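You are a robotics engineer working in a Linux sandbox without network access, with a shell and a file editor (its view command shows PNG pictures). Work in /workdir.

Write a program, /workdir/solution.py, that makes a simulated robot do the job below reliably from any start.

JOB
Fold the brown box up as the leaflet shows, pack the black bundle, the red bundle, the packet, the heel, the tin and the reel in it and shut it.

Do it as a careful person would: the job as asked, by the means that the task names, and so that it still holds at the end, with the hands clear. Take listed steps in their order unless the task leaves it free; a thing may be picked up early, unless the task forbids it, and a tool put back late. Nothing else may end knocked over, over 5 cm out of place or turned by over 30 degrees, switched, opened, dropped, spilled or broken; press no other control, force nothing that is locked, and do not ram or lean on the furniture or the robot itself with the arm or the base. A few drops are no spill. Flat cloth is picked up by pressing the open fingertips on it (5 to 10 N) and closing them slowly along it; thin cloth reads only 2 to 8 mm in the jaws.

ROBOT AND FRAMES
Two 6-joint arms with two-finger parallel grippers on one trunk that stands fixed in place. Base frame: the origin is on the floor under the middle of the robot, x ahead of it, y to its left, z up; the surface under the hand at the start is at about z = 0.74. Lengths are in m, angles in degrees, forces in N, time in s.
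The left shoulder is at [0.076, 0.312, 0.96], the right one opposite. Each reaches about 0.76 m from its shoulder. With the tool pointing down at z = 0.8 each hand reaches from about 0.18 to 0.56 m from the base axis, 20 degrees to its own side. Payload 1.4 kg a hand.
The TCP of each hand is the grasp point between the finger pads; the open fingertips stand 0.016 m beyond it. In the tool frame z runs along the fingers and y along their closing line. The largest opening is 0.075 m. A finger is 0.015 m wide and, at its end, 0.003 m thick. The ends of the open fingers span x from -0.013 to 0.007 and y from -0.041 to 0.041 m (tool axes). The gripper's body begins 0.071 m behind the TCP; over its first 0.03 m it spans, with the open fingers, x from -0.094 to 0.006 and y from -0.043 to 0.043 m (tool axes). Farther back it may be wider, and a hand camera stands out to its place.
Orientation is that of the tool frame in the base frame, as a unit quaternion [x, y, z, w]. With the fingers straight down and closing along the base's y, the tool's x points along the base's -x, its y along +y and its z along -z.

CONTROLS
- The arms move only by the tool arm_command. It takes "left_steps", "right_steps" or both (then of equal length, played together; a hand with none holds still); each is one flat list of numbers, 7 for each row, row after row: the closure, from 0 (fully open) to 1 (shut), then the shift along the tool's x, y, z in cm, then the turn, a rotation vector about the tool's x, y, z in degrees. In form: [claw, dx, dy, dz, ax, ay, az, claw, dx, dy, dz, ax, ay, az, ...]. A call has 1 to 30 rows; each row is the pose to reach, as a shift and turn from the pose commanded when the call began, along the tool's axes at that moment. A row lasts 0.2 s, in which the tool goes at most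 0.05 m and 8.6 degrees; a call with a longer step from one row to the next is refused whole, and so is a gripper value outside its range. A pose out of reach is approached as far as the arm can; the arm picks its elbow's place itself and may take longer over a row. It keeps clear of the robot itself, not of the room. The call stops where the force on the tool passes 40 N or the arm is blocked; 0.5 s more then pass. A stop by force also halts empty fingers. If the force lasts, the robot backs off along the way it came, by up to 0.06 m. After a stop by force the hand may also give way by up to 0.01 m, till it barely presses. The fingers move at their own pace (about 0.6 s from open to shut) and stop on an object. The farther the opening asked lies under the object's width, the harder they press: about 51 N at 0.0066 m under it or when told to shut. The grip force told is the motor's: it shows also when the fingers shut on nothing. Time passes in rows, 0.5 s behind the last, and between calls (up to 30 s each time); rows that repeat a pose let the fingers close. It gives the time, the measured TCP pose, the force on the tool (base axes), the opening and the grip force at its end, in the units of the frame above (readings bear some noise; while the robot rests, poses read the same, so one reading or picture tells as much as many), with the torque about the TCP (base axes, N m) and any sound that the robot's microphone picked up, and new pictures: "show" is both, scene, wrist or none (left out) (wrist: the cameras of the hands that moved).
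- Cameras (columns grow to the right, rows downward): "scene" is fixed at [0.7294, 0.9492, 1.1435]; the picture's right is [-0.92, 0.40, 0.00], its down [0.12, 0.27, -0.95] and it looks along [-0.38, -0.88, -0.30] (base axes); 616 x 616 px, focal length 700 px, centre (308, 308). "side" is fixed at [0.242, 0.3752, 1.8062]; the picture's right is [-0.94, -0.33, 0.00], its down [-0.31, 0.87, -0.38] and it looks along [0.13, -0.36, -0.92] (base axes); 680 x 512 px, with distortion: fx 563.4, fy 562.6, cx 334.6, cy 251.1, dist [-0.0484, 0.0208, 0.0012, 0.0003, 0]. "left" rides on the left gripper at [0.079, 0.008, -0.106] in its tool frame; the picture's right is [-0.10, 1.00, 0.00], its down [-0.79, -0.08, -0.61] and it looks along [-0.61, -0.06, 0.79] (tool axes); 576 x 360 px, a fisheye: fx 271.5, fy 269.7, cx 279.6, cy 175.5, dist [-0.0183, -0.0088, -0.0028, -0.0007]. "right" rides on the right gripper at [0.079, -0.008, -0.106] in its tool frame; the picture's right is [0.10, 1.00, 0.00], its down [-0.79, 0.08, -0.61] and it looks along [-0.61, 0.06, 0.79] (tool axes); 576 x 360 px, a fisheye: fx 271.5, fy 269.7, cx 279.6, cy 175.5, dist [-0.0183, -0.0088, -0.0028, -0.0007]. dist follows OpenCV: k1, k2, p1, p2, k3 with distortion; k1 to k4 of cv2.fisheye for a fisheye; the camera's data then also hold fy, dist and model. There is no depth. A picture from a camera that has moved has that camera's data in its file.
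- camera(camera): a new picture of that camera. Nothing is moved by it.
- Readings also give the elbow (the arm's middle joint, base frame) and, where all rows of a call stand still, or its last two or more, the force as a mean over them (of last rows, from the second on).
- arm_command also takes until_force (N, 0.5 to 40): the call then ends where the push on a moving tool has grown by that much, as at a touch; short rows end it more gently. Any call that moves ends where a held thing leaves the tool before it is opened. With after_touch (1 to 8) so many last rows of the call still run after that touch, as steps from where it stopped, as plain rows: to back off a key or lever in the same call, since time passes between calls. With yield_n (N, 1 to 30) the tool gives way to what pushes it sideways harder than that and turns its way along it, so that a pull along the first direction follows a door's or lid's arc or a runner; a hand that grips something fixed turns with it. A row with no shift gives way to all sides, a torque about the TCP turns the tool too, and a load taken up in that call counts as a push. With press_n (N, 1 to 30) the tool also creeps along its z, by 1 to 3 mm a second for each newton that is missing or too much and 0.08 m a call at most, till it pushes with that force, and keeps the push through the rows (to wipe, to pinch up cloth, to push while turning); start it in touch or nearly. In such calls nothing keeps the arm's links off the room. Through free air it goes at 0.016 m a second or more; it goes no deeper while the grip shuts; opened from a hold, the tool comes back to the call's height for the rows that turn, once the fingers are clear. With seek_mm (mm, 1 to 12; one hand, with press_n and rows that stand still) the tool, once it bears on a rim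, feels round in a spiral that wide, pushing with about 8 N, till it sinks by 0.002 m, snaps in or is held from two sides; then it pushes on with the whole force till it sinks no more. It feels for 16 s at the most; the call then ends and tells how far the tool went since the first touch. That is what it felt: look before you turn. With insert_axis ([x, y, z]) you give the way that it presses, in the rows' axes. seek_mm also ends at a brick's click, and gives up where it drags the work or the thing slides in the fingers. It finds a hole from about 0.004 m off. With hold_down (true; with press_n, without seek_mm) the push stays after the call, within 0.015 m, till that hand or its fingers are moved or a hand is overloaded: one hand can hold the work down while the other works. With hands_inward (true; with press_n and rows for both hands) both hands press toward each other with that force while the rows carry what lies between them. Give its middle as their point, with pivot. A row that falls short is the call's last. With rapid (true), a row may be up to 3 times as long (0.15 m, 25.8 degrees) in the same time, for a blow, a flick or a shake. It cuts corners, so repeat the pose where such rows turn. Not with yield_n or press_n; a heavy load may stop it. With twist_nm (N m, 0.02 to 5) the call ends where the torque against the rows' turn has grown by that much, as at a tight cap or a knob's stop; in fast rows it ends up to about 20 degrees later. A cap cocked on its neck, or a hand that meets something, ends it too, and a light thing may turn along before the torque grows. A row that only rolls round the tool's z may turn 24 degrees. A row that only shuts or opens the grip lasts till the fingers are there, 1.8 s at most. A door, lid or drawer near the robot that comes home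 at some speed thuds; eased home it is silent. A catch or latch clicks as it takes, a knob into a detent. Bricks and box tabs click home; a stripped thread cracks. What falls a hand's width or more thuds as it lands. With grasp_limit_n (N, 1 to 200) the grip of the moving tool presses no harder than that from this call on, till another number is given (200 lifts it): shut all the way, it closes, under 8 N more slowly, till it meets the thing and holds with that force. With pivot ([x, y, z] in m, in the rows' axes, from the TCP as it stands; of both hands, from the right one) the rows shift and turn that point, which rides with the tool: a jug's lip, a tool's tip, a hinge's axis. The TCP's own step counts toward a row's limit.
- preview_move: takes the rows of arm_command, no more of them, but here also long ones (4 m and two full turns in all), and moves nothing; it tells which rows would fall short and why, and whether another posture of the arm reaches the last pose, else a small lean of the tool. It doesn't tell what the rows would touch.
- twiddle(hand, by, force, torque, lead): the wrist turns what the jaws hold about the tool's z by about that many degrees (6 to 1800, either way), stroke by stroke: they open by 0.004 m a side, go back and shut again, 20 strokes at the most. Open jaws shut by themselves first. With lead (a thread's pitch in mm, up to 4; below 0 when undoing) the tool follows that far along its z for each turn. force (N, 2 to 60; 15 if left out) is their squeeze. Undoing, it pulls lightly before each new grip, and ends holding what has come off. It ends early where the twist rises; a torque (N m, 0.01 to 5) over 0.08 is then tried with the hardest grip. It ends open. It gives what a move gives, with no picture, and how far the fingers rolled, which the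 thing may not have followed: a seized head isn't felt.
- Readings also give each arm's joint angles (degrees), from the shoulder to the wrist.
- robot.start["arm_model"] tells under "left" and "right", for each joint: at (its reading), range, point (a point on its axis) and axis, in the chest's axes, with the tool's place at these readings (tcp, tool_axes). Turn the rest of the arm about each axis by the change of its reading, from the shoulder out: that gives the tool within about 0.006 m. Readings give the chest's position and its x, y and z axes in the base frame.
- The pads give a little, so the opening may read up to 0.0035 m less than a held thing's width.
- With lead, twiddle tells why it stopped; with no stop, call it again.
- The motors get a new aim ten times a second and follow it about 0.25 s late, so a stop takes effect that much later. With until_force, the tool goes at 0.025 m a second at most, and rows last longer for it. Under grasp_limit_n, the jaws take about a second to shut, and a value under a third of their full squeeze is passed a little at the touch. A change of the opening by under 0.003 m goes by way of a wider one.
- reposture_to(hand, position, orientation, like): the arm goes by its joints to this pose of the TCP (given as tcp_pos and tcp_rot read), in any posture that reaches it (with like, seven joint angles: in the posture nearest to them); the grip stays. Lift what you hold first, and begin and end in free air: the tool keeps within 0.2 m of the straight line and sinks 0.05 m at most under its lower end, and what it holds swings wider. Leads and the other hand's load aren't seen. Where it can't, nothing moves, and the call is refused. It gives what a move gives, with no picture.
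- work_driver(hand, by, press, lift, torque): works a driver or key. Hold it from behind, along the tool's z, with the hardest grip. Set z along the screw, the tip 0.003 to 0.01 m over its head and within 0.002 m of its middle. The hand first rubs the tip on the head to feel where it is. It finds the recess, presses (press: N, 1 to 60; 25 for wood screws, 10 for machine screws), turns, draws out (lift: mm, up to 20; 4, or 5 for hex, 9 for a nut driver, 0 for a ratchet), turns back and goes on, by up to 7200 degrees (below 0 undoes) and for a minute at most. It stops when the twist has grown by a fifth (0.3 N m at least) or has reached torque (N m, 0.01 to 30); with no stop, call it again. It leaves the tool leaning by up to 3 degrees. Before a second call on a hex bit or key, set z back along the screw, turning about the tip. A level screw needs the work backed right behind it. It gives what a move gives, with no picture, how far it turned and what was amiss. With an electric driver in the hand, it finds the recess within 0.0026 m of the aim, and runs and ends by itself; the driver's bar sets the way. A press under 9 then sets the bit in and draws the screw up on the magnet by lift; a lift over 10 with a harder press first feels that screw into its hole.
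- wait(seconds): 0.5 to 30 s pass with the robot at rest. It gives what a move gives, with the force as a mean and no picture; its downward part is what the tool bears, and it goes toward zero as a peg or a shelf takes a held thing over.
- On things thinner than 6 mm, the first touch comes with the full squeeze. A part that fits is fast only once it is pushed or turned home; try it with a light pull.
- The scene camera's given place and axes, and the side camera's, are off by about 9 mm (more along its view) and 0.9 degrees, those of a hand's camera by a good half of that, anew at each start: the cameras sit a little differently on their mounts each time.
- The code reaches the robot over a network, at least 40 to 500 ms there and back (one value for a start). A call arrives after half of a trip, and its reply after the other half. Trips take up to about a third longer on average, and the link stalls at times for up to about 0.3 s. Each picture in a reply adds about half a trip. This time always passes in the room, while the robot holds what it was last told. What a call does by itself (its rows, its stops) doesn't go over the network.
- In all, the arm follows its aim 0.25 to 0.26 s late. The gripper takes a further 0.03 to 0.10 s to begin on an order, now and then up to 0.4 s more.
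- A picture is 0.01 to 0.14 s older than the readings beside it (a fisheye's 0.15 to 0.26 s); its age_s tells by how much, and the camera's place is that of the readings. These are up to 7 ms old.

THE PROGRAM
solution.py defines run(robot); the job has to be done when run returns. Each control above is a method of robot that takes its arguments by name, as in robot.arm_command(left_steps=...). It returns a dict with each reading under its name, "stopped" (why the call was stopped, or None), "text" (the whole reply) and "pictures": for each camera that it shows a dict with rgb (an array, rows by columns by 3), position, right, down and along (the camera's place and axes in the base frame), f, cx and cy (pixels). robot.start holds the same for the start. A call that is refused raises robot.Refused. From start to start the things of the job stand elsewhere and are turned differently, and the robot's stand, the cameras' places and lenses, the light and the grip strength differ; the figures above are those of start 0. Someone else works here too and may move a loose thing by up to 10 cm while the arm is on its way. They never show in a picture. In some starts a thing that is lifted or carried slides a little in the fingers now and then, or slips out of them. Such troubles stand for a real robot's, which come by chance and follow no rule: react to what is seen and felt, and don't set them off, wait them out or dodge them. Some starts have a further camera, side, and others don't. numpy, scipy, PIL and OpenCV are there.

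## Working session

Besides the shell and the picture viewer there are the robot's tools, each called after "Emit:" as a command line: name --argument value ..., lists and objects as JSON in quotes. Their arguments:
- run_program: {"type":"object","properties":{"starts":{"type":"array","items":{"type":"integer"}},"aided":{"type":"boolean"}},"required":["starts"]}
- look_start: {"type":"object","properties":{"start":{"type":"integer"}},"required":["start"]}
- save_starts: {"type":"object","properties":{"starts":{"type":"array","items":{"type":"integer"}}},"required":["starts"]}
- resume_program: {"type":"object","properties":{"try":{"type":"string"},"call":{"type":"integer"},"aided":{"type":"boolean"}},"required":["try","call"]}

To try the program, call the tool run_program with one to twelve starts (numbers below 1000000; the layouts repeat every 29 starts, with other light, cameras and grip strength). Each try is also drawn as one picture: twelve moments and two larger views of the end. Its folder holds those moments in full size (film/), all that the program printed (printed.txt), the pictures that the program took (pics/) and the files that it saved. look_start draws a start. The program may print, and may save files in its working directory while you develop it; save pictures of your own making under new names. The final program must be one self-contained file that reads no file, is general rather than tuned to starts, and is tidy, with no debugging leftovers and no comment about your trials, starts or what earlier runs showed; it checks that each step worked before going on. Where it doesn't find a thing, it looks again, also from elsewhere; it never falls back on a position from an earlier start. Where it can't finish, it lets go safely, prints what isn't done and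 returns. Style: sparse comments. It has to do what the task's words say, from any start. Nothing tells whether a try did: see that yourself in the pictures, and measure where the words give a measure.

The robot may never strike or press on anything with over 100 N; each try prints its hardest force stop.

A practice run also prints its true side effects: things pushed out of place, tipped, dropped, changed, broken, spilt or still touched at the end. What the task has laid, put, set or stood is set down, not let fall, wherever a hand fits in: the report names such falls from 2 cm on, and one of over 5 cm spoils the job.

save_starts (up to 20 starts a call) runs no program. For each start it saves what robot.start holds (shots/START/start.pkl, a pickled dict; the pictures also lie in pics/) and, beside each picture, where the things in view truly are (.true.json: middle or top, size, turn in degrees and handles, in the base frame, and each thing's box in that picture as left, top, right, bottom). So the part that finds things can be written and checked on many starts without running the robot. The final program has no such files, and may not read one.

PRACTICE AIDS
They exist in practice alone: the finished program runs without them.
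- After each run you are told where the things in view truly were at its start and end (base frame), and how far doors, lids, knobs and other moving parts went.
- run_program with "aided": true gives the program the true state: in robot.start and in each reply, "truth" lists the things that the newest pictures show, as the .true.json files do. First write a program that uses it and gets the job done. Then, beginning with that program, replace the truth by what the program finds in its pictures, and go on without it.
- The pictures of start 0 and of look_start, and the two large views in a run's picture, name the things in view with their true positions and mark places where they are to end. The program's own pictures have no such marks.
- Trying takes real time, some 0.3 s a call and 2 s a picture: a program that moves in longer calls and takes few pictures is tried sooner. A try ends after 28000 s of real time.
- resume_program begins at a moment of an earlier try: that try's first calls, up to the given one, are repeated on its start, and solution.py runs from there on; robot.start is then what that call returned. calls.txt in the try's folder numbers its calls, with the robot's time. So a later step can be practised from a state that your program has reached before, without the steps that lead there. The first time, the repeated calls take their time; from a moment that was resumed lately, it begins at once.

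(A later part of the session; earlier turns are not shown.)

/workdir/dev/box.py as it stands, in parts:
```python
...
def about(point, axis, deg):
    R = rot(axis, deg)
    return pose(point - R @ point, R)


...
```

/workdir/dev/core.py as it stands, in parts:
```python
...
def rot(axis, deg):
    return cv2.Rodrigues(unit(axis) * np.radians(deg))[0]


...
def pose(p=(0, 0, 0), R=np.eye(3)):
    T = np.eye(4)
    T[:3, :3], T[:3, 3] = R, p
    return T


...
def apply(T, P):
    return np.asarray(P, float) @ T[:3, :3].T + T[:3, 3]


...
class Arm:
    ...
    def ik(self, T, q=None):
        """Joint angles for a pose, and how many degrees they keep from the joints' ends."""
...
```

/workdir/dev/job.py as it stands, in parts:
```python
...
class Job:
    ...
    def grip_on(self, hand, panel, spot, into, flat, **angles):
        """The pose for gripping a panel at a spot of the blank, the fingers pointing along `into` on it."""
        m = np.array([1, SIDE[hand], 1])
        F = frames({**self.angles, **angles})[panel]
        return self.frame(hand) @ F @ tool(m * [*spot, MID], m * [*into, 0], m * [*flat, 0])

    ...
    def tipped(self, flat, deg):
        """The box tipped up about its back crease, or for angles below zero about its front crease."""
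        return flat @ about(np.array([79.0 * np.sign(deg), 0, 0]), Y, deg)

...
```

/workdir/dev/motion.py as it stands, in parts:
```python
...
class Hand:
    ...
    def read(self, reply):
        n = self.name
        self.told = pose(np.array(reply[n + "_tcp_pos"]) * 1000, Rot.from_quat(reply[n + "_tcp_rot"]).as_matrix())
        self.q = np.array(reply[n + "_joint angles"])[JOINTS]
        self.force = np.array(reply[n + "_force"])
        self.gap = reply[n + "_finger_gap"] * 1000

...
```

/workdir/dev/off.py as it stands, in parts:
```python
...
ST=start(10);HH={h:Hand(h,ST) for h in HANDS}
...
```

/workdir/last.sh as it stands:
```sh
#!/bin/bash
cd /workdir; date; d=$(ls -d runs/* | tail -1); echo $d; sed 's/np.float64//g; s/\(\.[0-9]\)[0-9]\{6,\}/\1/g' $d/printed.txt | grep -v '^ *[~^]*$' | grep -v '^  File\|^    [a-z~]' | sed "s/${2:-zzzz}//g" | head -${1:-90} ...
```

View /workdir/start0/pics/000_scene.png

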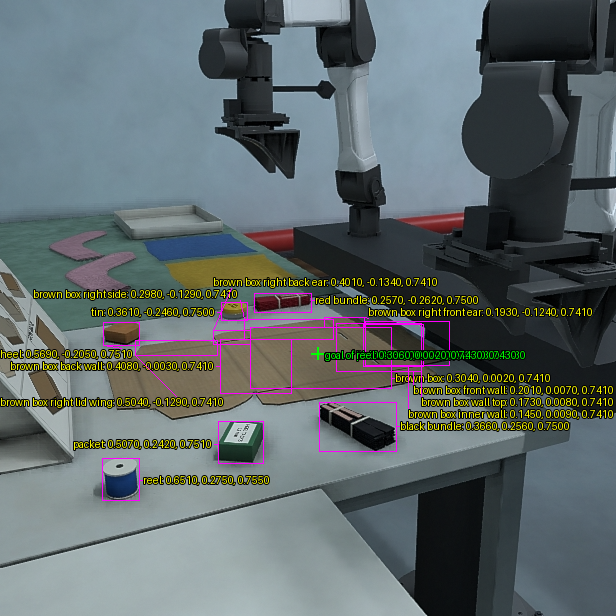

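View /workdir/runs/063_start10/film.png

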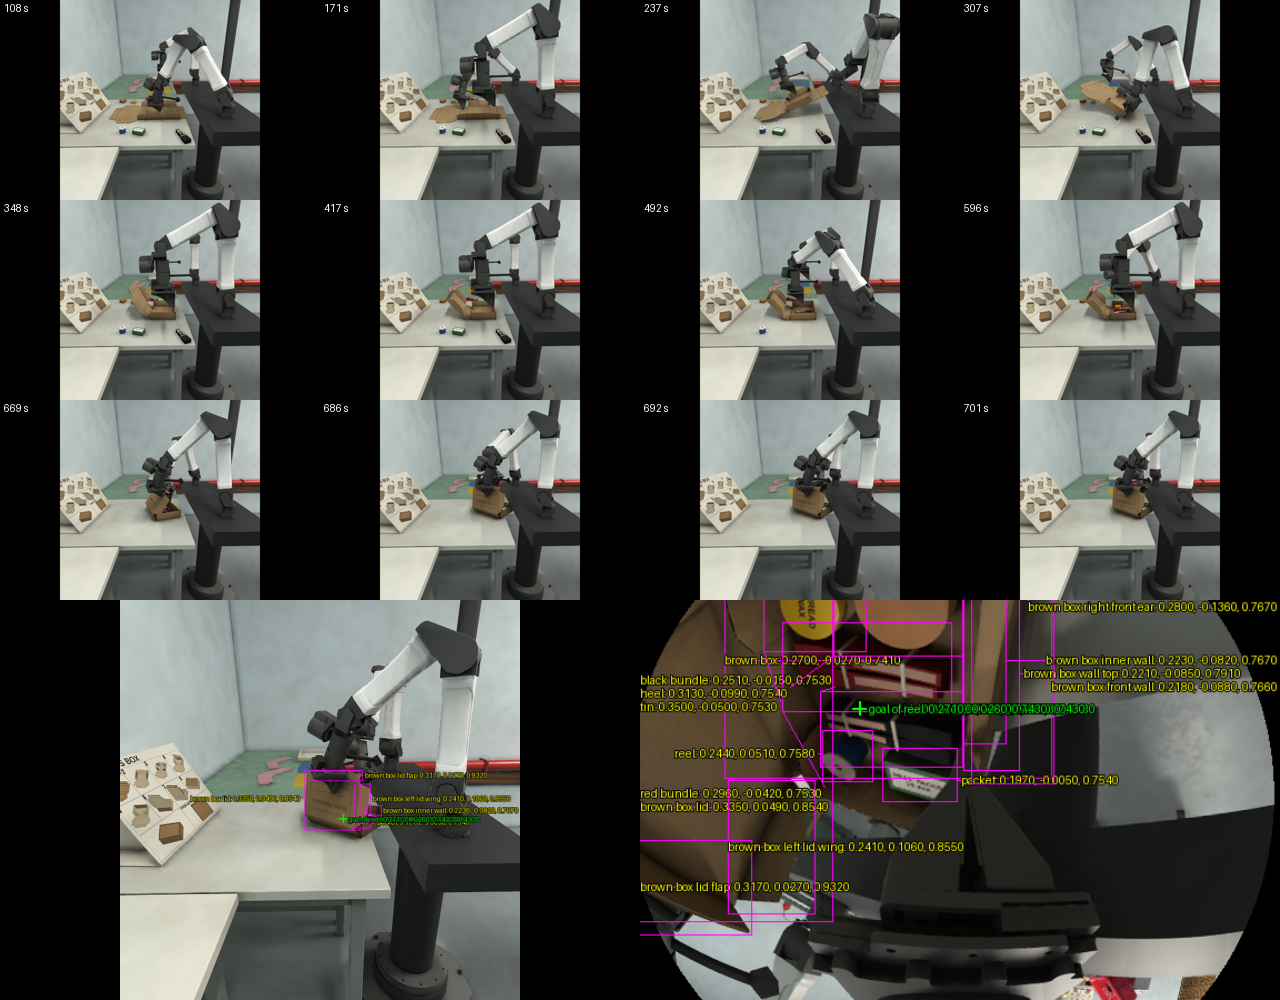

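```bash
cd /workdir && python3 - <<'E'
import pickle
S=pickle.load(open('runs/063_start10/shots.pkl','rb'))
print(len(S),[(s['cam'],s['call']) for s in S])
for t in S[-1]['truth']: print(t)
E
ls runs/063_start10/pics | grep png | tr '\n' ' '
```

```text
126 [('side', 60), ('scene', 61), ('left', 62), ('right', 63), ('side', 86), ('left', 87), ('side', 104), ('scene', 105), ('left', 106), ('right', 107), ('right', 109), ('scene', 116), ('scene', 120), ('scene', 123), ('side', 125), ('side', 136), ('scene', 137), ('side', 151), ('scene', 152), ('left', 153), ('side', 158), ('scene', 162), ('right', 163), ('scene', 167), ('scene', 168), ('scene', 170), ('scene', 172), ('scene', 174), ('scene', 178), ('side', 179), ('right', 180), ('side', 186), ('scene', 187), ('scene', 192), ('left', 193), ('scene', 196), ('scene', 200), ('side', 201), ('left', 202), ('side', 204), ('scene', 205), ('scene', 207), ('left', 208), ('scene', 211), ('scene', 215), ('side', 216), ('scene', 223), ('side', 224), ('left', 225), ('right', 226), ('side', 227), ('scene', 228), ('left', 229), ('left', 231), ('left', 236), ('left', 240), ('side', 241), ('scene', 242), ('left', 243), ('left', 245), ('side', 251), ('scene', 252), ('left', 253), ('left', 255), ('side', 258), ('scene', 259), ('left', 260), ('left', 262), ('left', 267), ('left', 271), ('side', 272), ('scene', 273), ('left', 274), ('left', 279), ('side', 280), ('side', 281), ('scene', 282), ('left', 283), ('left', 285), ('left', 290), ('left', 294), ('side', 296), ('scene', 297), ('right', 298), ('right', 300), ('right', 305), ('right', 309), ('side', 310), ('scene', 311), ('right', 312), ('right', 317), ('side', 318), ('side', 319), ('scene', 320), ('right', 321), ('right', 323), ('right', 328), ('right', 332), ('side', 333), ('scene', 334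), ('right', 335), ('right', 341), ('side', 342), ('side', 343), ('scene', 344), ('right', 345), ('right', 347), ('right', 353), ('right', 357), ('side', 359), ('scene', 360), ('side', 364), ('scene', 365), ('scene', 369), ('scene', 373), ('side', 376), ('scene', 377), ('scene', 379), ('scene', 381), ('scene', 383), ('scene', 385), ('scene', 387), ('scene', 389), ('scene', 391), ('scene', 394), ('side', 395)]
{'name': 'brown box', 'centre': [0.27, -0.027, 0.741], 'size': [0.213, 0.158, 0.003], 'yaw': -41.0, 'tilt': 0, 'foot_top_z': [0.74, 0.743]}
{'name': 'black bundle', 'centre': [0.251, -0.015, 0.753], 'size': [0.036, 0.107, 0.02], 'yaw': 141.0, 'tilt': 0, 'foot_top_z': [0.743, 0.763]}
{'name': 'brown box inside', 'top': [0.271, -0.026, 0.743], 'size': [0.186, 0.121], 'yaw': -41.0}
{'name': 'red bundle', 'centre': [0.296, -0.042, 0.753], 'size': [0.036, 0.107, 0.02], 'yaw': -41.0, 'tilt': 0, 'foot_top_z': [0.743, 0.763]}
{'name': 'packet', 'centre': [0.197, -0.005, 0.754], 'size': [0.058, 0.04, 0.022], 'yaw': -129.0, 'tilt': 0, 'foot_top_z': [0.743, 0.765]}
{'name': 'heel', 'centre': [0.313, -0.099, 0.754], 'size': [0.05, 0.052, 0.022], 'yaw': -130.0, 'tilt': 0, 'foot_top_z': [0.743, 0.765]}
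{'name': 'tin', 'centre': [0.35, -0.05, 0.753], 'size': [0.048, 0.048, 0.02], 'yaw': 128.0, 'tilt': 0, 'foot_top_z': [0.743, 0.763]}
{'name': 'reel', 'centre': [0.245, 0.051, 0.758], 'size': [0.035, 0.035, 0.03], 'yaw': 111.0, 'tilt': 0, 'foot_top_z': [0.743, 0.773]}
{'name': 'brown box lid', 'centre': [0.335, 0.049, 0.854], 'moves': 'turns', 'axis': [0.76, -0.65, 0.0], 'pivot': [0.341, 0.055, 0.78], 'now': 44.1, 'shut_open': [90.0, 0.0]}
{'name': 'brown box lid flap', 'centre': [0.317, 0.027, 0.932], 'handles': [[0.309, 0.018, 0.934]], 'moves': 'turns', 'axis': [0.76, -0.65, 0.0], 'pivot': [0.33, 0.042, 0.927], 'now': 71.0, 'shut_open': [90.0, 0.0]}
{'name': 'brown box wall top', 'centre': [0.221, -0.085, 0.791], 'moves': 'turns', 'axis': [-0.76, 0.65, 0.0], 'pivot': [0.218, -0.088, 0.79], 'now': 85.9, 'shut_open': [90.0, 0.0]}
{'name': 'brown box inner wall', 'centre': [0.223, -0.082, 0.767], 'handles': [[0.223, -0.082, 0.751]], 'moves': 'turns', 'axis': [-0.76, 0.65, 0.0], 'pivot': [0.223, -0.083, 0.791], 'now': 93.3, 'shut_open': [90.0, 0.0]}
{'name': 'brown box left lid wing', 'centre': [0.241, 0.106, 0.855], 'handles': [[0.228, 0.098, 0.865]], 'moves': 'turns', 'axis': [-0.08, -0.09, 0.99], 'pivot': [0.258, 0.115, 0.854], 'now': 69.6, 'shut_open': [90.0, 0.0]}
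{'name': 'brown box front wall', 'centre': [0.218, -0.088, 0.766], 'moves': 'turns', 'axis': [-0.76, 0.65, 0.0], 'pivot': [0.219, -0.087, 0.741], 'now': 89.4, 'shut_open': [90.0, 0.0]}
{'name': 'brown box right side', 'centre': [0.351, -0.097, 0.766], 'moves': 'turns', 'axis': [-0.65, -0.76, 0.0], 'pivot': [0.351, -0.097, 0.741], 'now': 89.0, 'shut_open': [90.0, 0.0]}
{'name': 'brown box back wall', 'centre': [0.331, 0.044, 0.761], 'moves': 'turns', 'axis': [0.76, -0.65, 0.0], 'pivot': [0.322, 0.033, 0.741], 'now': 52.6, 'shut_open': [90.0, 0.0]}
077_side.png 078_side.png 079_scene.png 080_left.png 081_right.png 111_side.png 112_left.png 133_side.png 134_scene.png 135_left.png 136_right.png 138_right.png 146_scene.png 150_scene.png 153_scene.png 155_side.png 167_side.png 168_scene.png 183_side.png 184_scene.png 185_left.png 190_side.png 195_scene.png 196_right.png 200_scene.png 201_scene.png 203_scene.png 205_scene.png 207_scene.png 211_scene.png 212_side.png 213_right.png 219_side.png 220_scene.png 225_scene.png 226_left.png 229_scene.png 233_scene.png 234_side.png 235_left.png 237_side.png 238_scene.png 240_scene.png 241_left.png 244_scene.png 248_scene.png 249_side.png 256_scene.png 257_side.png 258_left.png 259_right.png 260_side.png 261_scene.png 262_left.png 264_left.png 269_left.png 274_left.png 275_side.png 276_scene.png 277_left.png 279_left.png 285_side.png 286_scene.png 287_left.png 289_left.png 292_side.png 293_scene.png 294_left.png 296_left.png 301_left.png 305_left.png 306_side.png 307_scene.png 308_left.png 313_left.png 314_side.png 315_side.png 316_scene.png 317_left.png 319_left.png 324_left.png 328_left.png 331_side.png 332_scene.png 333_right.png 335_right.png 340_right.png 344_right.png 345_side.png 346_scene.png 347_right.png 352_right.png 353_side.png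 354_side.png 355_scene.png 356_right.png 358_right.png 363_right.png 367_right.png 368_side.png 369_scene.png 370_right.png 376_right.png 377_side.png 378_side.png 379_scene.png 380_right.png 382_right.png 388_right.png 392_right.png 394_side.png 395_scene.png 399_side.png 400_scene.png 404_scene.png 408_scene.png 411_side.png 412_scene.png 414_scene.png 416_scene.png 418_scene.png 420_scene.png 422_scene.png 424_scene.png 426_scene.png 429_scene.png 430_side.png 
```

```bash
cd /workdir
cat > /tmp/w.py <<'E'
exec(open('/workdir/dev/off.py').read())
class _R: start=ST
j=Job(_R())
h='right';arm=HH[h].arm
def feas(B,spot,into,flat,back,lid,a):
    j.box=B
    T=j.grip_on(h,'right wing',spot,into,flat,back=back,lid=lid,**{'right wing':a})
    q,room=arm.ik(T)
    return room,q,T
for spot,into,flat in (((222,124),(-.47,-1),(-1,0)),((240,130),(-.7,-1),(1,0)),((243,130),(-1,-1),(1,0)),((243,131),(-1,-.5),(0,-1)),((243,131),(-1,-.5),(0,1))):
  for x,y,yaw in ((350,0,0),(350,0,-25),(350,-40,-25),(350,0,25),(320,0,0)):
    B=pose([x,y,740],rot(Z,yaw));s=''
    for a in (25,60,90,120,140,160):
        ok=[t for t in range(20,130,10) if feas(B,spot,into,flat,min(t,45) if t<=90 else t-45,t-(min(t,45) if t<=90 else t-45),a)[0]>4]
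        s+=f' {a}:{ok[0]}-{ok[-1]}' if ok else f' {a}:none '
    print(spot,into,flat,(x,y,yaw),s)
E
python3 /tmp/w.py
```

```text
(222, 124) (-0.47, -1) (-1, 0) (350, 0, 0)  25:40-120 60:40-100 90:40-100 120:60-110 140:80-90 160:none 
(222, 124) (-0.47, -1) (-1, 0) (350, 0, -25)  25:20-100 60:20-100 90:20-100 120:60-80 140:none  160:none 
(222, 124) (-0.47, -1) (-1, 0) (350, -40, -25)  25:20-100 60:20-100 90:20-110 120:50-90 140:none  160:none 
(222, 124) (-0.47, -1) (-1, 0) (350, 0, 25)  25:70-120 60:50-110 90:50-100 120:60-110 140:70-120 160:90-100
(222, 124) (-0.47, -1) (-1, 0) (320, 0, 0)  25:40-110 60:30-100 90:30-100 120:50-110 140:80-90 160:none 
(240, 130) (-0.7, -1) (1, 0) (350, 0, 0)  25:none  60:none  90:none  120:70-120 140:90-120 160:none 
(240, 130) (-0.7, -1) (1, 0) (350, 0, -25)  25:none  60:none  90:80-120 120:60-100 140:none  160:none 
(240, 130) (-0.7, -1) (1, 0) (350, -40, -25)  25:none  60:none  90:90-120 120:50-110 140:none  160:none 
(240, 130) (-0.7, -1) (1, 0) (350, 0, 25)  25:70-120 60:none  90:none  120:none  140:80-120 160:90-120
(240, 130) (-0.7, -1) (1, 0) (320, 0, 0)  25:none  60:none  90:none  120:60-120 140:80-110 160:none 
(243, 130) (-1, -1) (1, 0) (350, 0, 0)  25:none  60:none  90:none  120:70-120 140:80-120 160:120-120
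(243, 130) (-1, -1) (1, 0) (350, 0, -25)  25:none  60:none  90:80-120 120:60-110 140:none  160:none 
(243, 130) (-1, -1) (1, 0) (350, -40, -25)  25:none  60:none  90:90-120 120:60-120 140:none  160:none 
(243, 130) (-1, -1) (1, 0) (350, 0, 25)  25:80-120 60:none  90:none  120:none  140:70-120 160:100-120
(243, 130) (-1, -1) (1, 0) (320, 0, 0)  25:none  60:none  90:none  120:60-120 140:80-120 160:none 
(243, 131) (-1, -0.5) (0, -1) (350, 0, 0)  25:none  60:none  90:none  120:80-120 140:80-120 160:100-120
(243, 131) (-1, -0.5) (0, -1) (350, 0, -25)  25:none  60:none  90:90-120 120:70-120 140:90-120 160:none 
(243, 131) (-1, -0.5) (0, -1) (350, -40, -25)  25:none  60:none  90:100-120 120:70-120 140:80-120 160:100-120
(243, 131) (-1, -0.5) (0, -1) (350, 0, 25)  25:80-120 60:none  90:none  120:none  140:80-120 160:90-120
(243, 131) (-1, -0.5) (0, -1) (320, 0, 0)  25:none  60:none  90:none  120:70-120 140:80-120 160:100-120
(243, 131) (-1, -0.5) (0, 1) (350, 0, 0)  25:80-120 60:70-120 90:70-120 120:80-120 140:90-120 160:100-100
(243, 131) (-1, -0.5) (0, 1) (350, 0, -25)  25:60-120 60:50-120 90:60-120 120:70-110 140:90-90 160:none 
(243, 131) (-1, -0.5) (0, 1) (350, -40, -25)  25:60-120 60:50-120 90:60-120 120:70-110 140:80-90 160:none 
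(243, 131) (-1, -0.5) (0, 1) (350, 0, 25)  25:90-120 60:80-120 90:80-120 120:80-120 140:90-120 160:90-120
(243, 131) (-1, -0.5) (0, 1) (320, 0, 0)  25:70-120 60:70-120 90:70-120 120:80-120 140:80-120 160:90-90
```

```bash
cd /workdir && sed 's/np.float64//g; s/\(\.[0-9]\)[0-9]\{6,\}/\1/g' runs/026*/printed.txt | cut -c1-170 | head -80; echo; sed 's/np.float64//g; s/\(\.[0-9]\)[0-9]\{6,\}/\1/g' runs/025*/printed.txt | cut -c1-170 | tail -50
```

```text
#3 start [0.392, 0.04, 0.741] -90.0 0 
 pinch 42.2 [ 94.9 129.8   1.8] [ 1.2 -0.7  5.1]
#16 slid [0.378, 0.004, 0.741] -89.0 0 Lbear=0.7 Lside=0.9
#20 turned [0.378, 0.004, 0.741] -89.0 0 Lbear=-0.6 Lside=46.0
#22 released [0.378, 0.004, 0.741] -89.0 0 Lbear=1.1 Lside=19.7
 press ((1.4), (5.6)) [10.8 99.1 36.8] [ 0.5  4.5 -0.7]
#27 pressed [0.378, 0.004, 0.741] -89.0 0 Lside=113.6 Lbear=1.0
#28 rest [0.378, 0.004, 0.741] -89.0 0 Lside=64.0 Lbear=1.0
#32  [0.378, 0.004, 0.741] -89.0 0 Lside=60.1
== saved a at call 32
 pinch 42.1 [ 95.7 139.3   0.1] [-4.  -3.1 13.1]
#43  [0.379, -0.003, 0.742] -89.0 0 Rbear=-0.5 Rside=0.5
#47 turned [0.379, -0.004, 0.742] -89.0 0 Rbear=-4.2 Lside=59.9 Rside=43.7 bwall=-0.4
#49 released [0.378, -0.004, 0.741] -89.0 0 Rbear=2.6 Lside=59.9 Rside=19.7
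 press ((1.3), (6.6)) [  7.2 131.5  33.2] [ 0.4 -4.5 -2.2]
#56 pressed [0.377, -0.003, 0.741] -89.0 0 Rside=51.9 Lside=59.9 Rbear=0.6
#57 rest [0.377, -0.003, 0.741] -89.0 0 Rside=25.8 Lside=59.9 Rbear=0.6
 press ((-1.1), (7.9)) [  5.1 116.1  36.9] [ 1.2 -4.4 -3.5]
#62 pressed [0.377, -0.003, 0.741] -89.0 0 Rside=74.2 Lside=59.9 Rbear=0.6
#63 rest [0.377, -0.003, 0.741] -89.0 0 Rside=36.5 Lside=59.9 Rbear=0.6
 press ((-0.9), (6.0)) [ 10.7 109.8  41.5] [-0.3 -3.6 -1.2]
#67 pressed [0.377, -0.003, 0.741] -89.0 0 Rside=84.3 Lside=59.9 Rbear=0.6
#68 rest [0.377, -0.002, 0.741] -89.0 0 Rside=44.2 Lside=59.9 Rbear=0.6
 press ((1.0), (4.6)) [  9.3 104.9  39.6] [ 1.2 -4.1 -0.4]
#71 pressed [0.377, -0.002, 0.741] -89.0 0 Rside=92.5 Lside=59.9 Rbear=0.6
#72 rest [0.377, -0.002, 0.741] -89.0 0 Rside=50.1 Lside=59.9 Rbear=0.6
 press ((0.5), (6.3)) [ 5.7 98.6 35.7] [ 2.3 -3.6  0.5]
#76 pressed [0.377, -0.002, 0.741] -89.0 0 Rside=102.2 Lside=59.9 Rbear=0.6
#77 rest [0.377, -0.002, 0.741] -89.0 0 Rside=56.6 Lside=59.9 Rbear=0.6
#79  [0.377, -0.002, 0.741] -89.0 0 Rside=56.6 Lside=59.9 Rbear=0.6
== saved b at call 79
 press ((-4.7), 1.3) [-61.6  89.9  51.8] [ 0.  -1.2 -0.6]
#82 pressed [0.377, -0.002, 0.741] -89.0 0 Rfear=119.6 Rside=51.0 Lside=59.8 Lbear=0.9
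#83 right front ear [0.377, -0.002, 0.741] -89.0 0 Rfear=67.3 Lside=59.8 Rside=51.1
 press ((-8.0), 1.3) [59.4 95.5 43.8] [ 0.6 -0.5 -0.4]
#87 pressed [0.377, -0.002, 0.741] -89.0 0 Rbear=126.6 Rside=51.0 Lside=59.8 Lbear=0.9
#88 right back ear [0.377, -0.002, 0.741] -89.0 0 Rbear=78.0 Lside=59.8 Rside=50.8
#95  [0.379, 0.001, 0.741] -89.0 0 Rside=51.0 Lside=59.8 Rfear=61.8 Rbear=65.4
 press ((-2.4), 1.3) [-64.9  87.   47.8] [ 1.2 -0.9 -0.7]
#98 pressed [0.379, 0.001, 0.741] -89.0 0 Lfear=122.6 Lside=56.8 Rside=51.0 Rfear=61.8 Rbear=65.4
#99 left front ear [0.379, 0.001, 0.741] -89.0 0 Lfear=78.6 Rside=51.0 Lside=56.1 Rfear=61.8 Rbear=65.4
 press ((-6.3), 1.3) [61.  90.8 42.5] [ 2.4 -0.9 -0.6]
#103 pressed [0.379, 0.001, 0.741] -89.0 0 Lbear=114.7 Lside=60.7 Rside=51.0 Rfear=61.8 Rbear=65.4
#104 left back ear [0.379, 0.001, 0.741] -89.0 0 Lbear=75.1 Rside=51.0 Lside=56.7 Rfear=61.8 Rbear=65.4
#109  [0.378, 0.001, 0.741] -89.0 0 Lbear=60.2 Lside=56.3 Lfear=67.3 Rbear=65.4
== saved c at call 109
 wall grip 0.2 [-24.  114.2  16.1]
#111 gripped [0.375, -0.009, 0.741] -91.0 0 Lside=33.3 Lfear=67.0 Lbear=43.0
#114 tipped [0.37, -0.006, 0.742] -91.0 0 Lside=46.9 Lbear=46.7 Lfear=67.0
#115 down [0.368, -0.004, 0.742] -93.0 0 Lside=47.5 Lfear=67.0 Lbear=38.9 bwall=0.3
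#118  [0.36, -0.001, 0.742] -93.0 0 Lside=46.9 Lfear=66.9 Lbear=46.7
== saved d at call 118

#3 start [0.392, 0.04, 0.741] -90.0 0 
   53 True 53.1   49 True 49.8   45.7 True 46.6   42.5 False 43.1   39 True 42.3 pinch 42.3 [ 94.9 129.8   2.1] [ 0.9 -1.3  5.4]
#16  [0.389, 0.036, 0.741] -91.0 0 
   53 True 53.1   49 True 50.0   45.7 True 45.6   42.5 True 43.0   39 True 42.4 pinch 42.4 [ 95.1 133.6  -1.8] [-2.6 -0.4 10.3]
#29  [0.385, 0.039, 0.742] -91.0 0 Lside=0.4
   53 True 53.0   49 True 50.2   45.7 True 47.4   42.5 False 43.3   39 True 42.0 pinch 42.0 [ 94.9 129.1   1.1] [ 1.4 -0.9  5.6]
#42  [0.382, 0.036, 0.742] -92.0 0 
   53 True 53.4   49 True 48.7   45.7 True 46.5   42.5 True 43.0   39 True 42.3 pinch 42.3 [ 95.  132.   -0.1] [ 2.3 -1.6  8.1]
#55  [0.381, 0.036, 0.742] -92.0 0 
   53 True 53.6   49 True 49.6   45.7 True 46.6   42.5 True 43.2   39 True 42.6 pinch 42.6 [ 95.5 133.8  -0.1] [-1.2 -0.5 15.7]
#68 slid [0.376, 0.009, 0.741] -87.0 0 Lside=0.9
#72 turned [0.376, 0.008, 0.741] -87.0 0 Lbear=-1.2 Lside=45.8
#74 released [0.376, 0.008, 0.741] -87.0 0 Lbear=1.3 Lside=19.5
 press ((-1.4), (7.2)) [11.6 95.9 43.4] [-0.2  3.8  0.3]
#80 pressed [0.376, 0.008, 0.741] -87.0 0 Lside=115.2 Lbear=1.3
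#81 back [0.376, 0.008, 0.741] -87.0 0 Lside=79.1 Lbear=1.3
 press ((-1.0), (7.4)) [11.2 89.6 37.3] [-0.1  3.9  0.2]
#84 pressed [0.376, 0.008, 0.741] -87.0 0 Lside=126.5 Lbear=0.8
#85 back [0.376, 0.008, 0.741] -87.0 0 Lside=80.6 Lbear=0.7
 press ((1.3), (6.2)) [10.2 90.4 29.2] [0.1 3.4 0.5]
#87 pressed [0.376, 0.008, 0.741] -87.0 0 Lside=133.6
#88 back [0.376, 0.008, 0.741] -87.0 0 Lside=80.6
 press ((2.7), 10) [10.2 89.5 24.4] [0.7 7.6 3.6]
#92 pressed [0.376, 0.008, 0.741] -87.0 0 Lside=138.6 Lbear=-8.2 Lfear=-8.2
#93 back [0.376, 0.008, 0.741] -87.0 0 Lside=82.1 Lbear=-0.9 Lfear=-0.8
#98  [0.376, 0.007, 0.742] -87.0 0 Lside=80.1
== saved a at call 98
Traceback (most recent call last):
  File "solution.py", line 723, in run
    j.pinch_ear('right');j.sense()
    ~~~~~~~~~~~^^^^^^^^^
  File "solution.py", line 612, in pinch_ear
    self.go(hand, Step(spot(0), pace=3), Step(spot(0), push=-9 * Z, rows=2))
    ~~~~~~~^^^^^^^^^^^^^^^^^^^^^^^^^^^^^^^^^^^^^^^^^^^^^^^^^^^^^^^^^^^^^^^^^
  File "solution.py", line 551, in go
    self.rig.move(**{hand: list(steps)})
    ~~~~~~~~~~~~~^^^^^^^^^^^^^^^^^^^^^^^
  File "solution.py", line 378, in move
    self.send(rows[i:i + 30])
    ~~~~~~~~~^^^^^^^^^^^^^^^^
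  File "solution.py", line 391, in send
    raise Stopped(str(reply["stopped"] or "a pose was out of reach"))
<run_path>.Stopped: stopped in row 5 (right hand): the force on the tool passed its limit at 40 N (the readings are from after the stop); the commanded pose is now the me
```

```bash
cd /workdir && ./last.sh 300 ' \(Lfear\|Rfear\|Rbear\|Lbear\|Rside\|Lside\|innerwall\|walltop\|fwall\)=[0-9.]*' | sed -n '/saved e/,/saved h/p'
```

```text
== saved e at call 153
#155 front grip 8.9 [0.359, -0.003, 0.742] -94.0 0
#158  [0.359, -0.003, 0.742] -94.0 0
   OFF 159 left 9 mm 7.6 deg [ 28.6  19.7 147.9 -18.1  49.6 -82.5] [ 0.5 -0.6  4.7]
   OFF 160 left 9 mm 7.0 deg [ 28.5  19.8 147.9 -18.   49.3 -83.2] [-0.9 -0.3  4.2]
#163 before wing back~-1 lid~1 [0.358, -0.028, 0.779] -116.0 27 Rlwing=1.4
#164 wing grip 2.4 [0.357, -0.03, 0.78] -117.0 27 Rlwing=27.6 lid=-3.2 lflap=1.2
 true [358.6 -28.3 777.7] [ -5.9 -26.6 -26. ] planned [347.6 -32.7 783.1] [ -6.8 -27.4 -27.4]
#167 lowered back~57 [0.345, -0.007, 0.745] -92.0 2 Rlwing=26.2 lid=4.7
#168  back~57 [0.345, -0.007, 0.745] -92.0 2 Rlwing=26.2 lid=4.7
      left off [-4.7  1.7 -1.8] [ 0.4  0.5 -0.5] F [-1.1 -0.2 19.7] tau [-0.5  6.8  4.3  1.5  1.3 -0.1]
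      right off [-2.2 -3.4  0.2] [-0.2  0.7 -0.5] F [ 3.8 -2.  -1.3] tau [ 1.2 -1.4  1.3  0.2 -0.1  0.3]
#169 (110, -22, 28) [0.341, -0.008, 0.744] -94.0 1 Rlwing=26.3 lid=5.5
#170  back~83 [0.341, -0.008, 0.744] -94.0 1 Rlwing=26.3 lid=5.5
      left off [-5.9  1.7 -2.2] [ 0.3  0.1 -1.5] F [-0.1 -2.9 17. ] tau [-0.6  6.8  4.2  1.5  1.3  0.1]
      right off [ 0.5 -6.5  2.7] [-0.7  0.1 -0.8] F [ 2.5 -4.   3.2] tau [ 1.8  0.5  3.   0.1 -0.2  0.1]
#171 (42, 70, 28) [0.346, -0.003, 0.742] -91.0 0 Rlwing=27.1
#172  back~43 lid~67 [0.346, -0.003, 0.742] -91.0 0 Rlwing=27.1
      left off [-3.8  3.2 -3. ] [ 1.   0.1 -0.2] F [ 0.  -2.4 17. ] tau [-0.6  6.8  4.2  1.5  1.1 -0.1]
      right off [-8.  -2.2 -8.4] [0.4 3.7 0.3] F [-2.3 -4.4  2.8] tau [ 1.1  2.2  0.8 -0.7  0.4 -0.3]
#173 (48, 38, 138) [0.346, -0.003, 0.742] -92.0 0 Rlwing=136.2 lid=38.2 lflap=1.2
#174  back~45 [0.346, -0.003, 0.742] -92.0 0 Rlwing=136.2 lid=38.2 lflap=1.2
      left off [-3.8  3.6 -3. ] [ 0.9  0.1 -0.3] F [-0.7 -2.1 17.7] tau [-0.5  6.8  4.2  1.5  1.2 -0.1]
      right off [-2.4  2.2 -1.8] [-0.7  1.5  1.4] F [-1.3 -0.9 -1. ] tau [-0.2  1.9 -1.7  0.3 -0.1  0.6]
#175 (48, 36, 78) [0.345, -0.004, 0.742] -92.0 0 Rlwing=77.3 lid=39.6
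#180  back~34 lid~30 [0.345, -0.003, 0.741] -92.0 0 Rlwing=70.9
== saved f at call 180
#187  back~33 lid~31 back~34 lid~30 [0.345, -0.004, 0.741] -93.0 0 Rlwing=70.9
#189 front grip 8.6 [0.345, -0.004, 0.742] -93.0 0 bwall=33.6
#193 before wing back~34 lid~30 [0.345, -0.004, 0.742] -93.0 0
#194 wing grip 2.4 [0.345, -0.004, 0.742] -93.0 0 Llwing=27.7 lid=28.1 lflap=1.1
#195 (48, 38, 138) [0.345, -0.003, 0.742] -93.0 0 Llwing=139.1 lid=38.0 lflap=1.1
#196  back~47 [0.345, -0.003, 0.742] -93.0 0 Llwing=139.1 lid=38.0 lflap=1.1
      left off [-0.  -3.  -2.2] [-0.5  1.4 -0.9] F [-0.4  3.1  0. ] tau [ 0.3  2.  -1.4  0.4  0.1  0.6]
      right off [ 0.2 -3.6 -2.7] [-0.8 -0.2  0.3] F [-0.8 -0.8 15.7] tau [ 0.5  4.5  3.6  0.9  0.8 -0. ]
#197 (48, 36, 78) [0.344, -0.002, 0.742] -93.0 0 Llwing=78.6 lid=35.9 lflap=1.1
#202  back~36 lid~29 [0.344, -0.002, 0.742] -93.0 0 Llwing=72.3
== saved g at call 202
#205  back~37 [0.343, 0.0, 0.743] -79.0 1 Llwing=72.3 lid=30.3 lflap=1.1
#208 before flap back~36 [0.342, 0.0, 0.743] -79.0 1 lflap=1.1 lid=30.3 Llwing=72.3
#209 flap grip 1.9 [0.343, 0.0, 0.743] -79.0 1 lflap=26.6 lid=36.2 Llwing=72.2
#210 (24, 8, 140) [0.344, -0.001, 0.742] -80.0 1 lflap=136.2 lid=25.8 Llwing=72.2 Rlwing=70.8
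#211 flap back~11 [0.344, -0.001, 0.742] -80.0 1 lflap=136.2 lid=25.8 Llwing=72.2 Rlwing=70.8
#212 (45, 40, 72) [0.344, -0.001, 0.743] -79.0 1 lflap=71.4 lid=39.2 Llwing=72.2
#216 flap back~26 lid~26 [0.344, -0.001, 0.743] -79.0 1 Llwing=72.2 lflap=71.3
#226  back~23 lid~28 back~23 lid~28 [0.348, -0.002, 0.741] -90.0 0 Llwing=72.2 Rlwing=70.8
== saved h at call 226
```

```bash
cd /workdir && cat > /tmp/w.py <<'E'
exec(open('/workdir/dev/off.py').read())
class _R: start=ST
j=Job(_R())
h='right';arm=HH[h].arm
def feas(B,spot,into,flat,back,lid,a):
    j.box=B
    T=j.grip_on(h,'right wing',spot,into,flat,back=back,lid=lid,**{'right wing':a})
    q,room=arm.ik(T)
    return room,q,T
for spot,into,flat in (((222,124),(-.47,-1),(-1,0)),((240,126),(-.8,-1),(-1,0)),((245,128),(-1,-.9),(-1,0))):
  print(spot,into)
  home=pose([355,0,740])
  for yaw in (-28,-40):
   for tip in (28,35):
    B=pose([10,0,6])@about(apply(home,-79*X),Z,yaw)@j.tipped(home,-tip);r,q,T=feas(B,spot,into,flat,0,0,28);print('  tipped',yaw,tip,round(r),q.round())
  for k in ((35,-5),(70,-10),(110,-22),(90,0),(42,70),(45,75)):
    print('  ',k,[round(feas(pose([355,0,740],rot(Z,yaw)),spot,into,flat,*k,28)[0]) for yaw in (-20,-10,0,10)])
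  for x,y,yaw in ((350,0,15),(350,0,25),(350,0,35),(330,30,25),(330,0,25),(330,-30,35),(330,0,35),(330,0,45)):
    B=pose([x,y,740],rot(Z,yaw));s=''
    for a in (120,140,160,168):
        rr={t:feas(B,spot,into,flat,40,t-40,a)[0] for t in range(60,121,5)}
        ok=[t for t in rr if rr[t]>3]
        s+=f' {a}:{ok[0]}-{ok[-1]}({max(rr.values()):.0f})' if ok else f' {a}:none '
    print('    ',(x,y,yaw),s)
E
python3 /tmp/w.py
```

```text
(222, 124) (-0.47, -1)
  tipped -28 28 33 [-11.  34.  91.  48.  35.  -9.]
  tipped -28 35 36 [ -9.  22. 100.  42.  38.  -7.]
  tipped -40 28 34 [-18.  18. 115.  33.  36.  -1.]
  tipped -40 35 38 [-16.   6. 121.  31.  40.   1.]
   (35, -5) [34, 21, -99, -99]
   (70, -10) [46, 41, 37, 35]
   (110, -22) [15, 24, 35, 35]
   (90, 0) [16, 25, 36, 34]
   (42, 70) [3, 11, 20, 31]
   (45, 75) [-22, -12, 0, 13]
     (350, 0, 15)  120:60-115(47) 140:70-120(30) 160:none  168:none 
     (350, 0, 25)  120:60-110(53) 140:65-120(34) 160:90-110(15) 168:none 
     (350, 0, 35)  120:60-110(56) 140:65-120(38) 160:80-120(23) 168:95-120(16)
     (330, 30, 25)  120:60-115(49) 140:70-120(32) 160:none  168:none 
     (330, 0, 25)  120:60-110(52) 140:65-120(34) 160:90-100(11) 168:none 
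     (330, -30, 35)  120:60-110(58) 140:60-120(40) 160:75-120(25) 168:85-120(18)
     (330, 0, 35)  120:60-110(56) 140:65-120(38) 160:80-120(23) 168:95-115(13)
     (330, 0, 45)  120:60-110(61) 140:60-120(41) 160:75-120(27) 168:85-120(23)
(240, 126) (-0.8, -1)
  tipped -28 28 4 [ -9.  53.  56.  84.  39. -24.]
  tipped -28 35 13 [ -8.  39.  70.  75.  41. -21.]
  tipped -40 28 23 [-17.  34.  89.  65.  38. -17.]
  tipped -40 35 28 [-15.  21.  97.  60.  41. -14.]
   (35, -5) [-1, -99, -99, -99]
   (70, -10) [49, 42, 27, -99]
   (110, -22) [31, 39, 49, 46]
   (90, 0) [32, 40, 50, 46]
   (42, 70) [12, 18, 25, 35]
   (45, 75) [5, 9, 16, 25]
     (350, 0, 15)  120:65-120(51) 140:75-120(38) 160:95-105(7) 168:none 
     (350, 0, 25)  120:65-120(57) 140:75-120(41) 160:90-120(24) 168:100-115(10)
     (350, 0, 35)  120:70-120(62) 140:75-120(46) 160:85-120(36) 168:95-120(26)
     (330, 30, 25)  120:70-120(53) 140:80-120(39) 160:95-120(16) 168:100-100(3)
     (330, 0, 25)  120:65-120(56) 140:75-120(41) 160:90-120(21) 168:95-105(7)
     (330, -30, 35)  120:60-120(62) 140:70-120(47) 160:80-120(36) 168:90-120(27)
     (330, 0, 35)  120:65-120(61) 140:75-120(45) 160:85-120(36) 168:90-120(22)
     (330, 0, 45)  120:65-120(66) 140:70-120(50) 160:80-120(39) 168:90-120(36)
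(245, 128) (-1, -0.9)
  tipped -28 28 -99 [ -8.  83.   2. 123.  43. -31.]
  tipped -28 35 -8 [ -6.  52.  46.  96.  45. -28.]
  tipped -40 28 5 [-16.  44.  73.  83.  42. -26.]
  tipped -40 35 11 [-14.  31.  82.  77.  44. -22.]
   (35, -5) [-99, -99, -99, -99]
   (70, -10) [38, 24, 5, -99]
   (110, -22) [42, 50, 59, 54]
   (90, 0) [43, 51, 60, 55]
   (42, 70) [21, 25, 32, 40]
   (45, 75) [14, 16, 21, 28]
     (350, 0, 15)  120:70-120(55) 140:80-120(42) 160:95-120(15) 168:100-100(5)
     (350, 0, 25)  120:75-120(60) 140:80-120(48) 160:90-120(28) 168:95-120(17)
     (350, 0, 35)  120:75-120(66) 140:80-120(53) 160:90-120(41) 168:95-120(30)
     (330, 30, 25)  120:75-120(58) 140:80-120(46) 160:95-120(22) 168:100-120(11)
     (330, 0, 25)  120:70-120(59) 140:80-120(47) 160:90-120(26) 168:95-120(15)
     (330, -30, 35)  120:70-120(67) 140:75-120(54) 160:85-120(42) 168:90-120(31)
     (330, 0, 35)  120:70-120(65) 140:80-120(52) 160:85-120(39) 168:90-120(27)
     (330, 0, 45)  120:75-120(70) 140:80-120(57) 160:85-120(48) 168:90-120(39)
```

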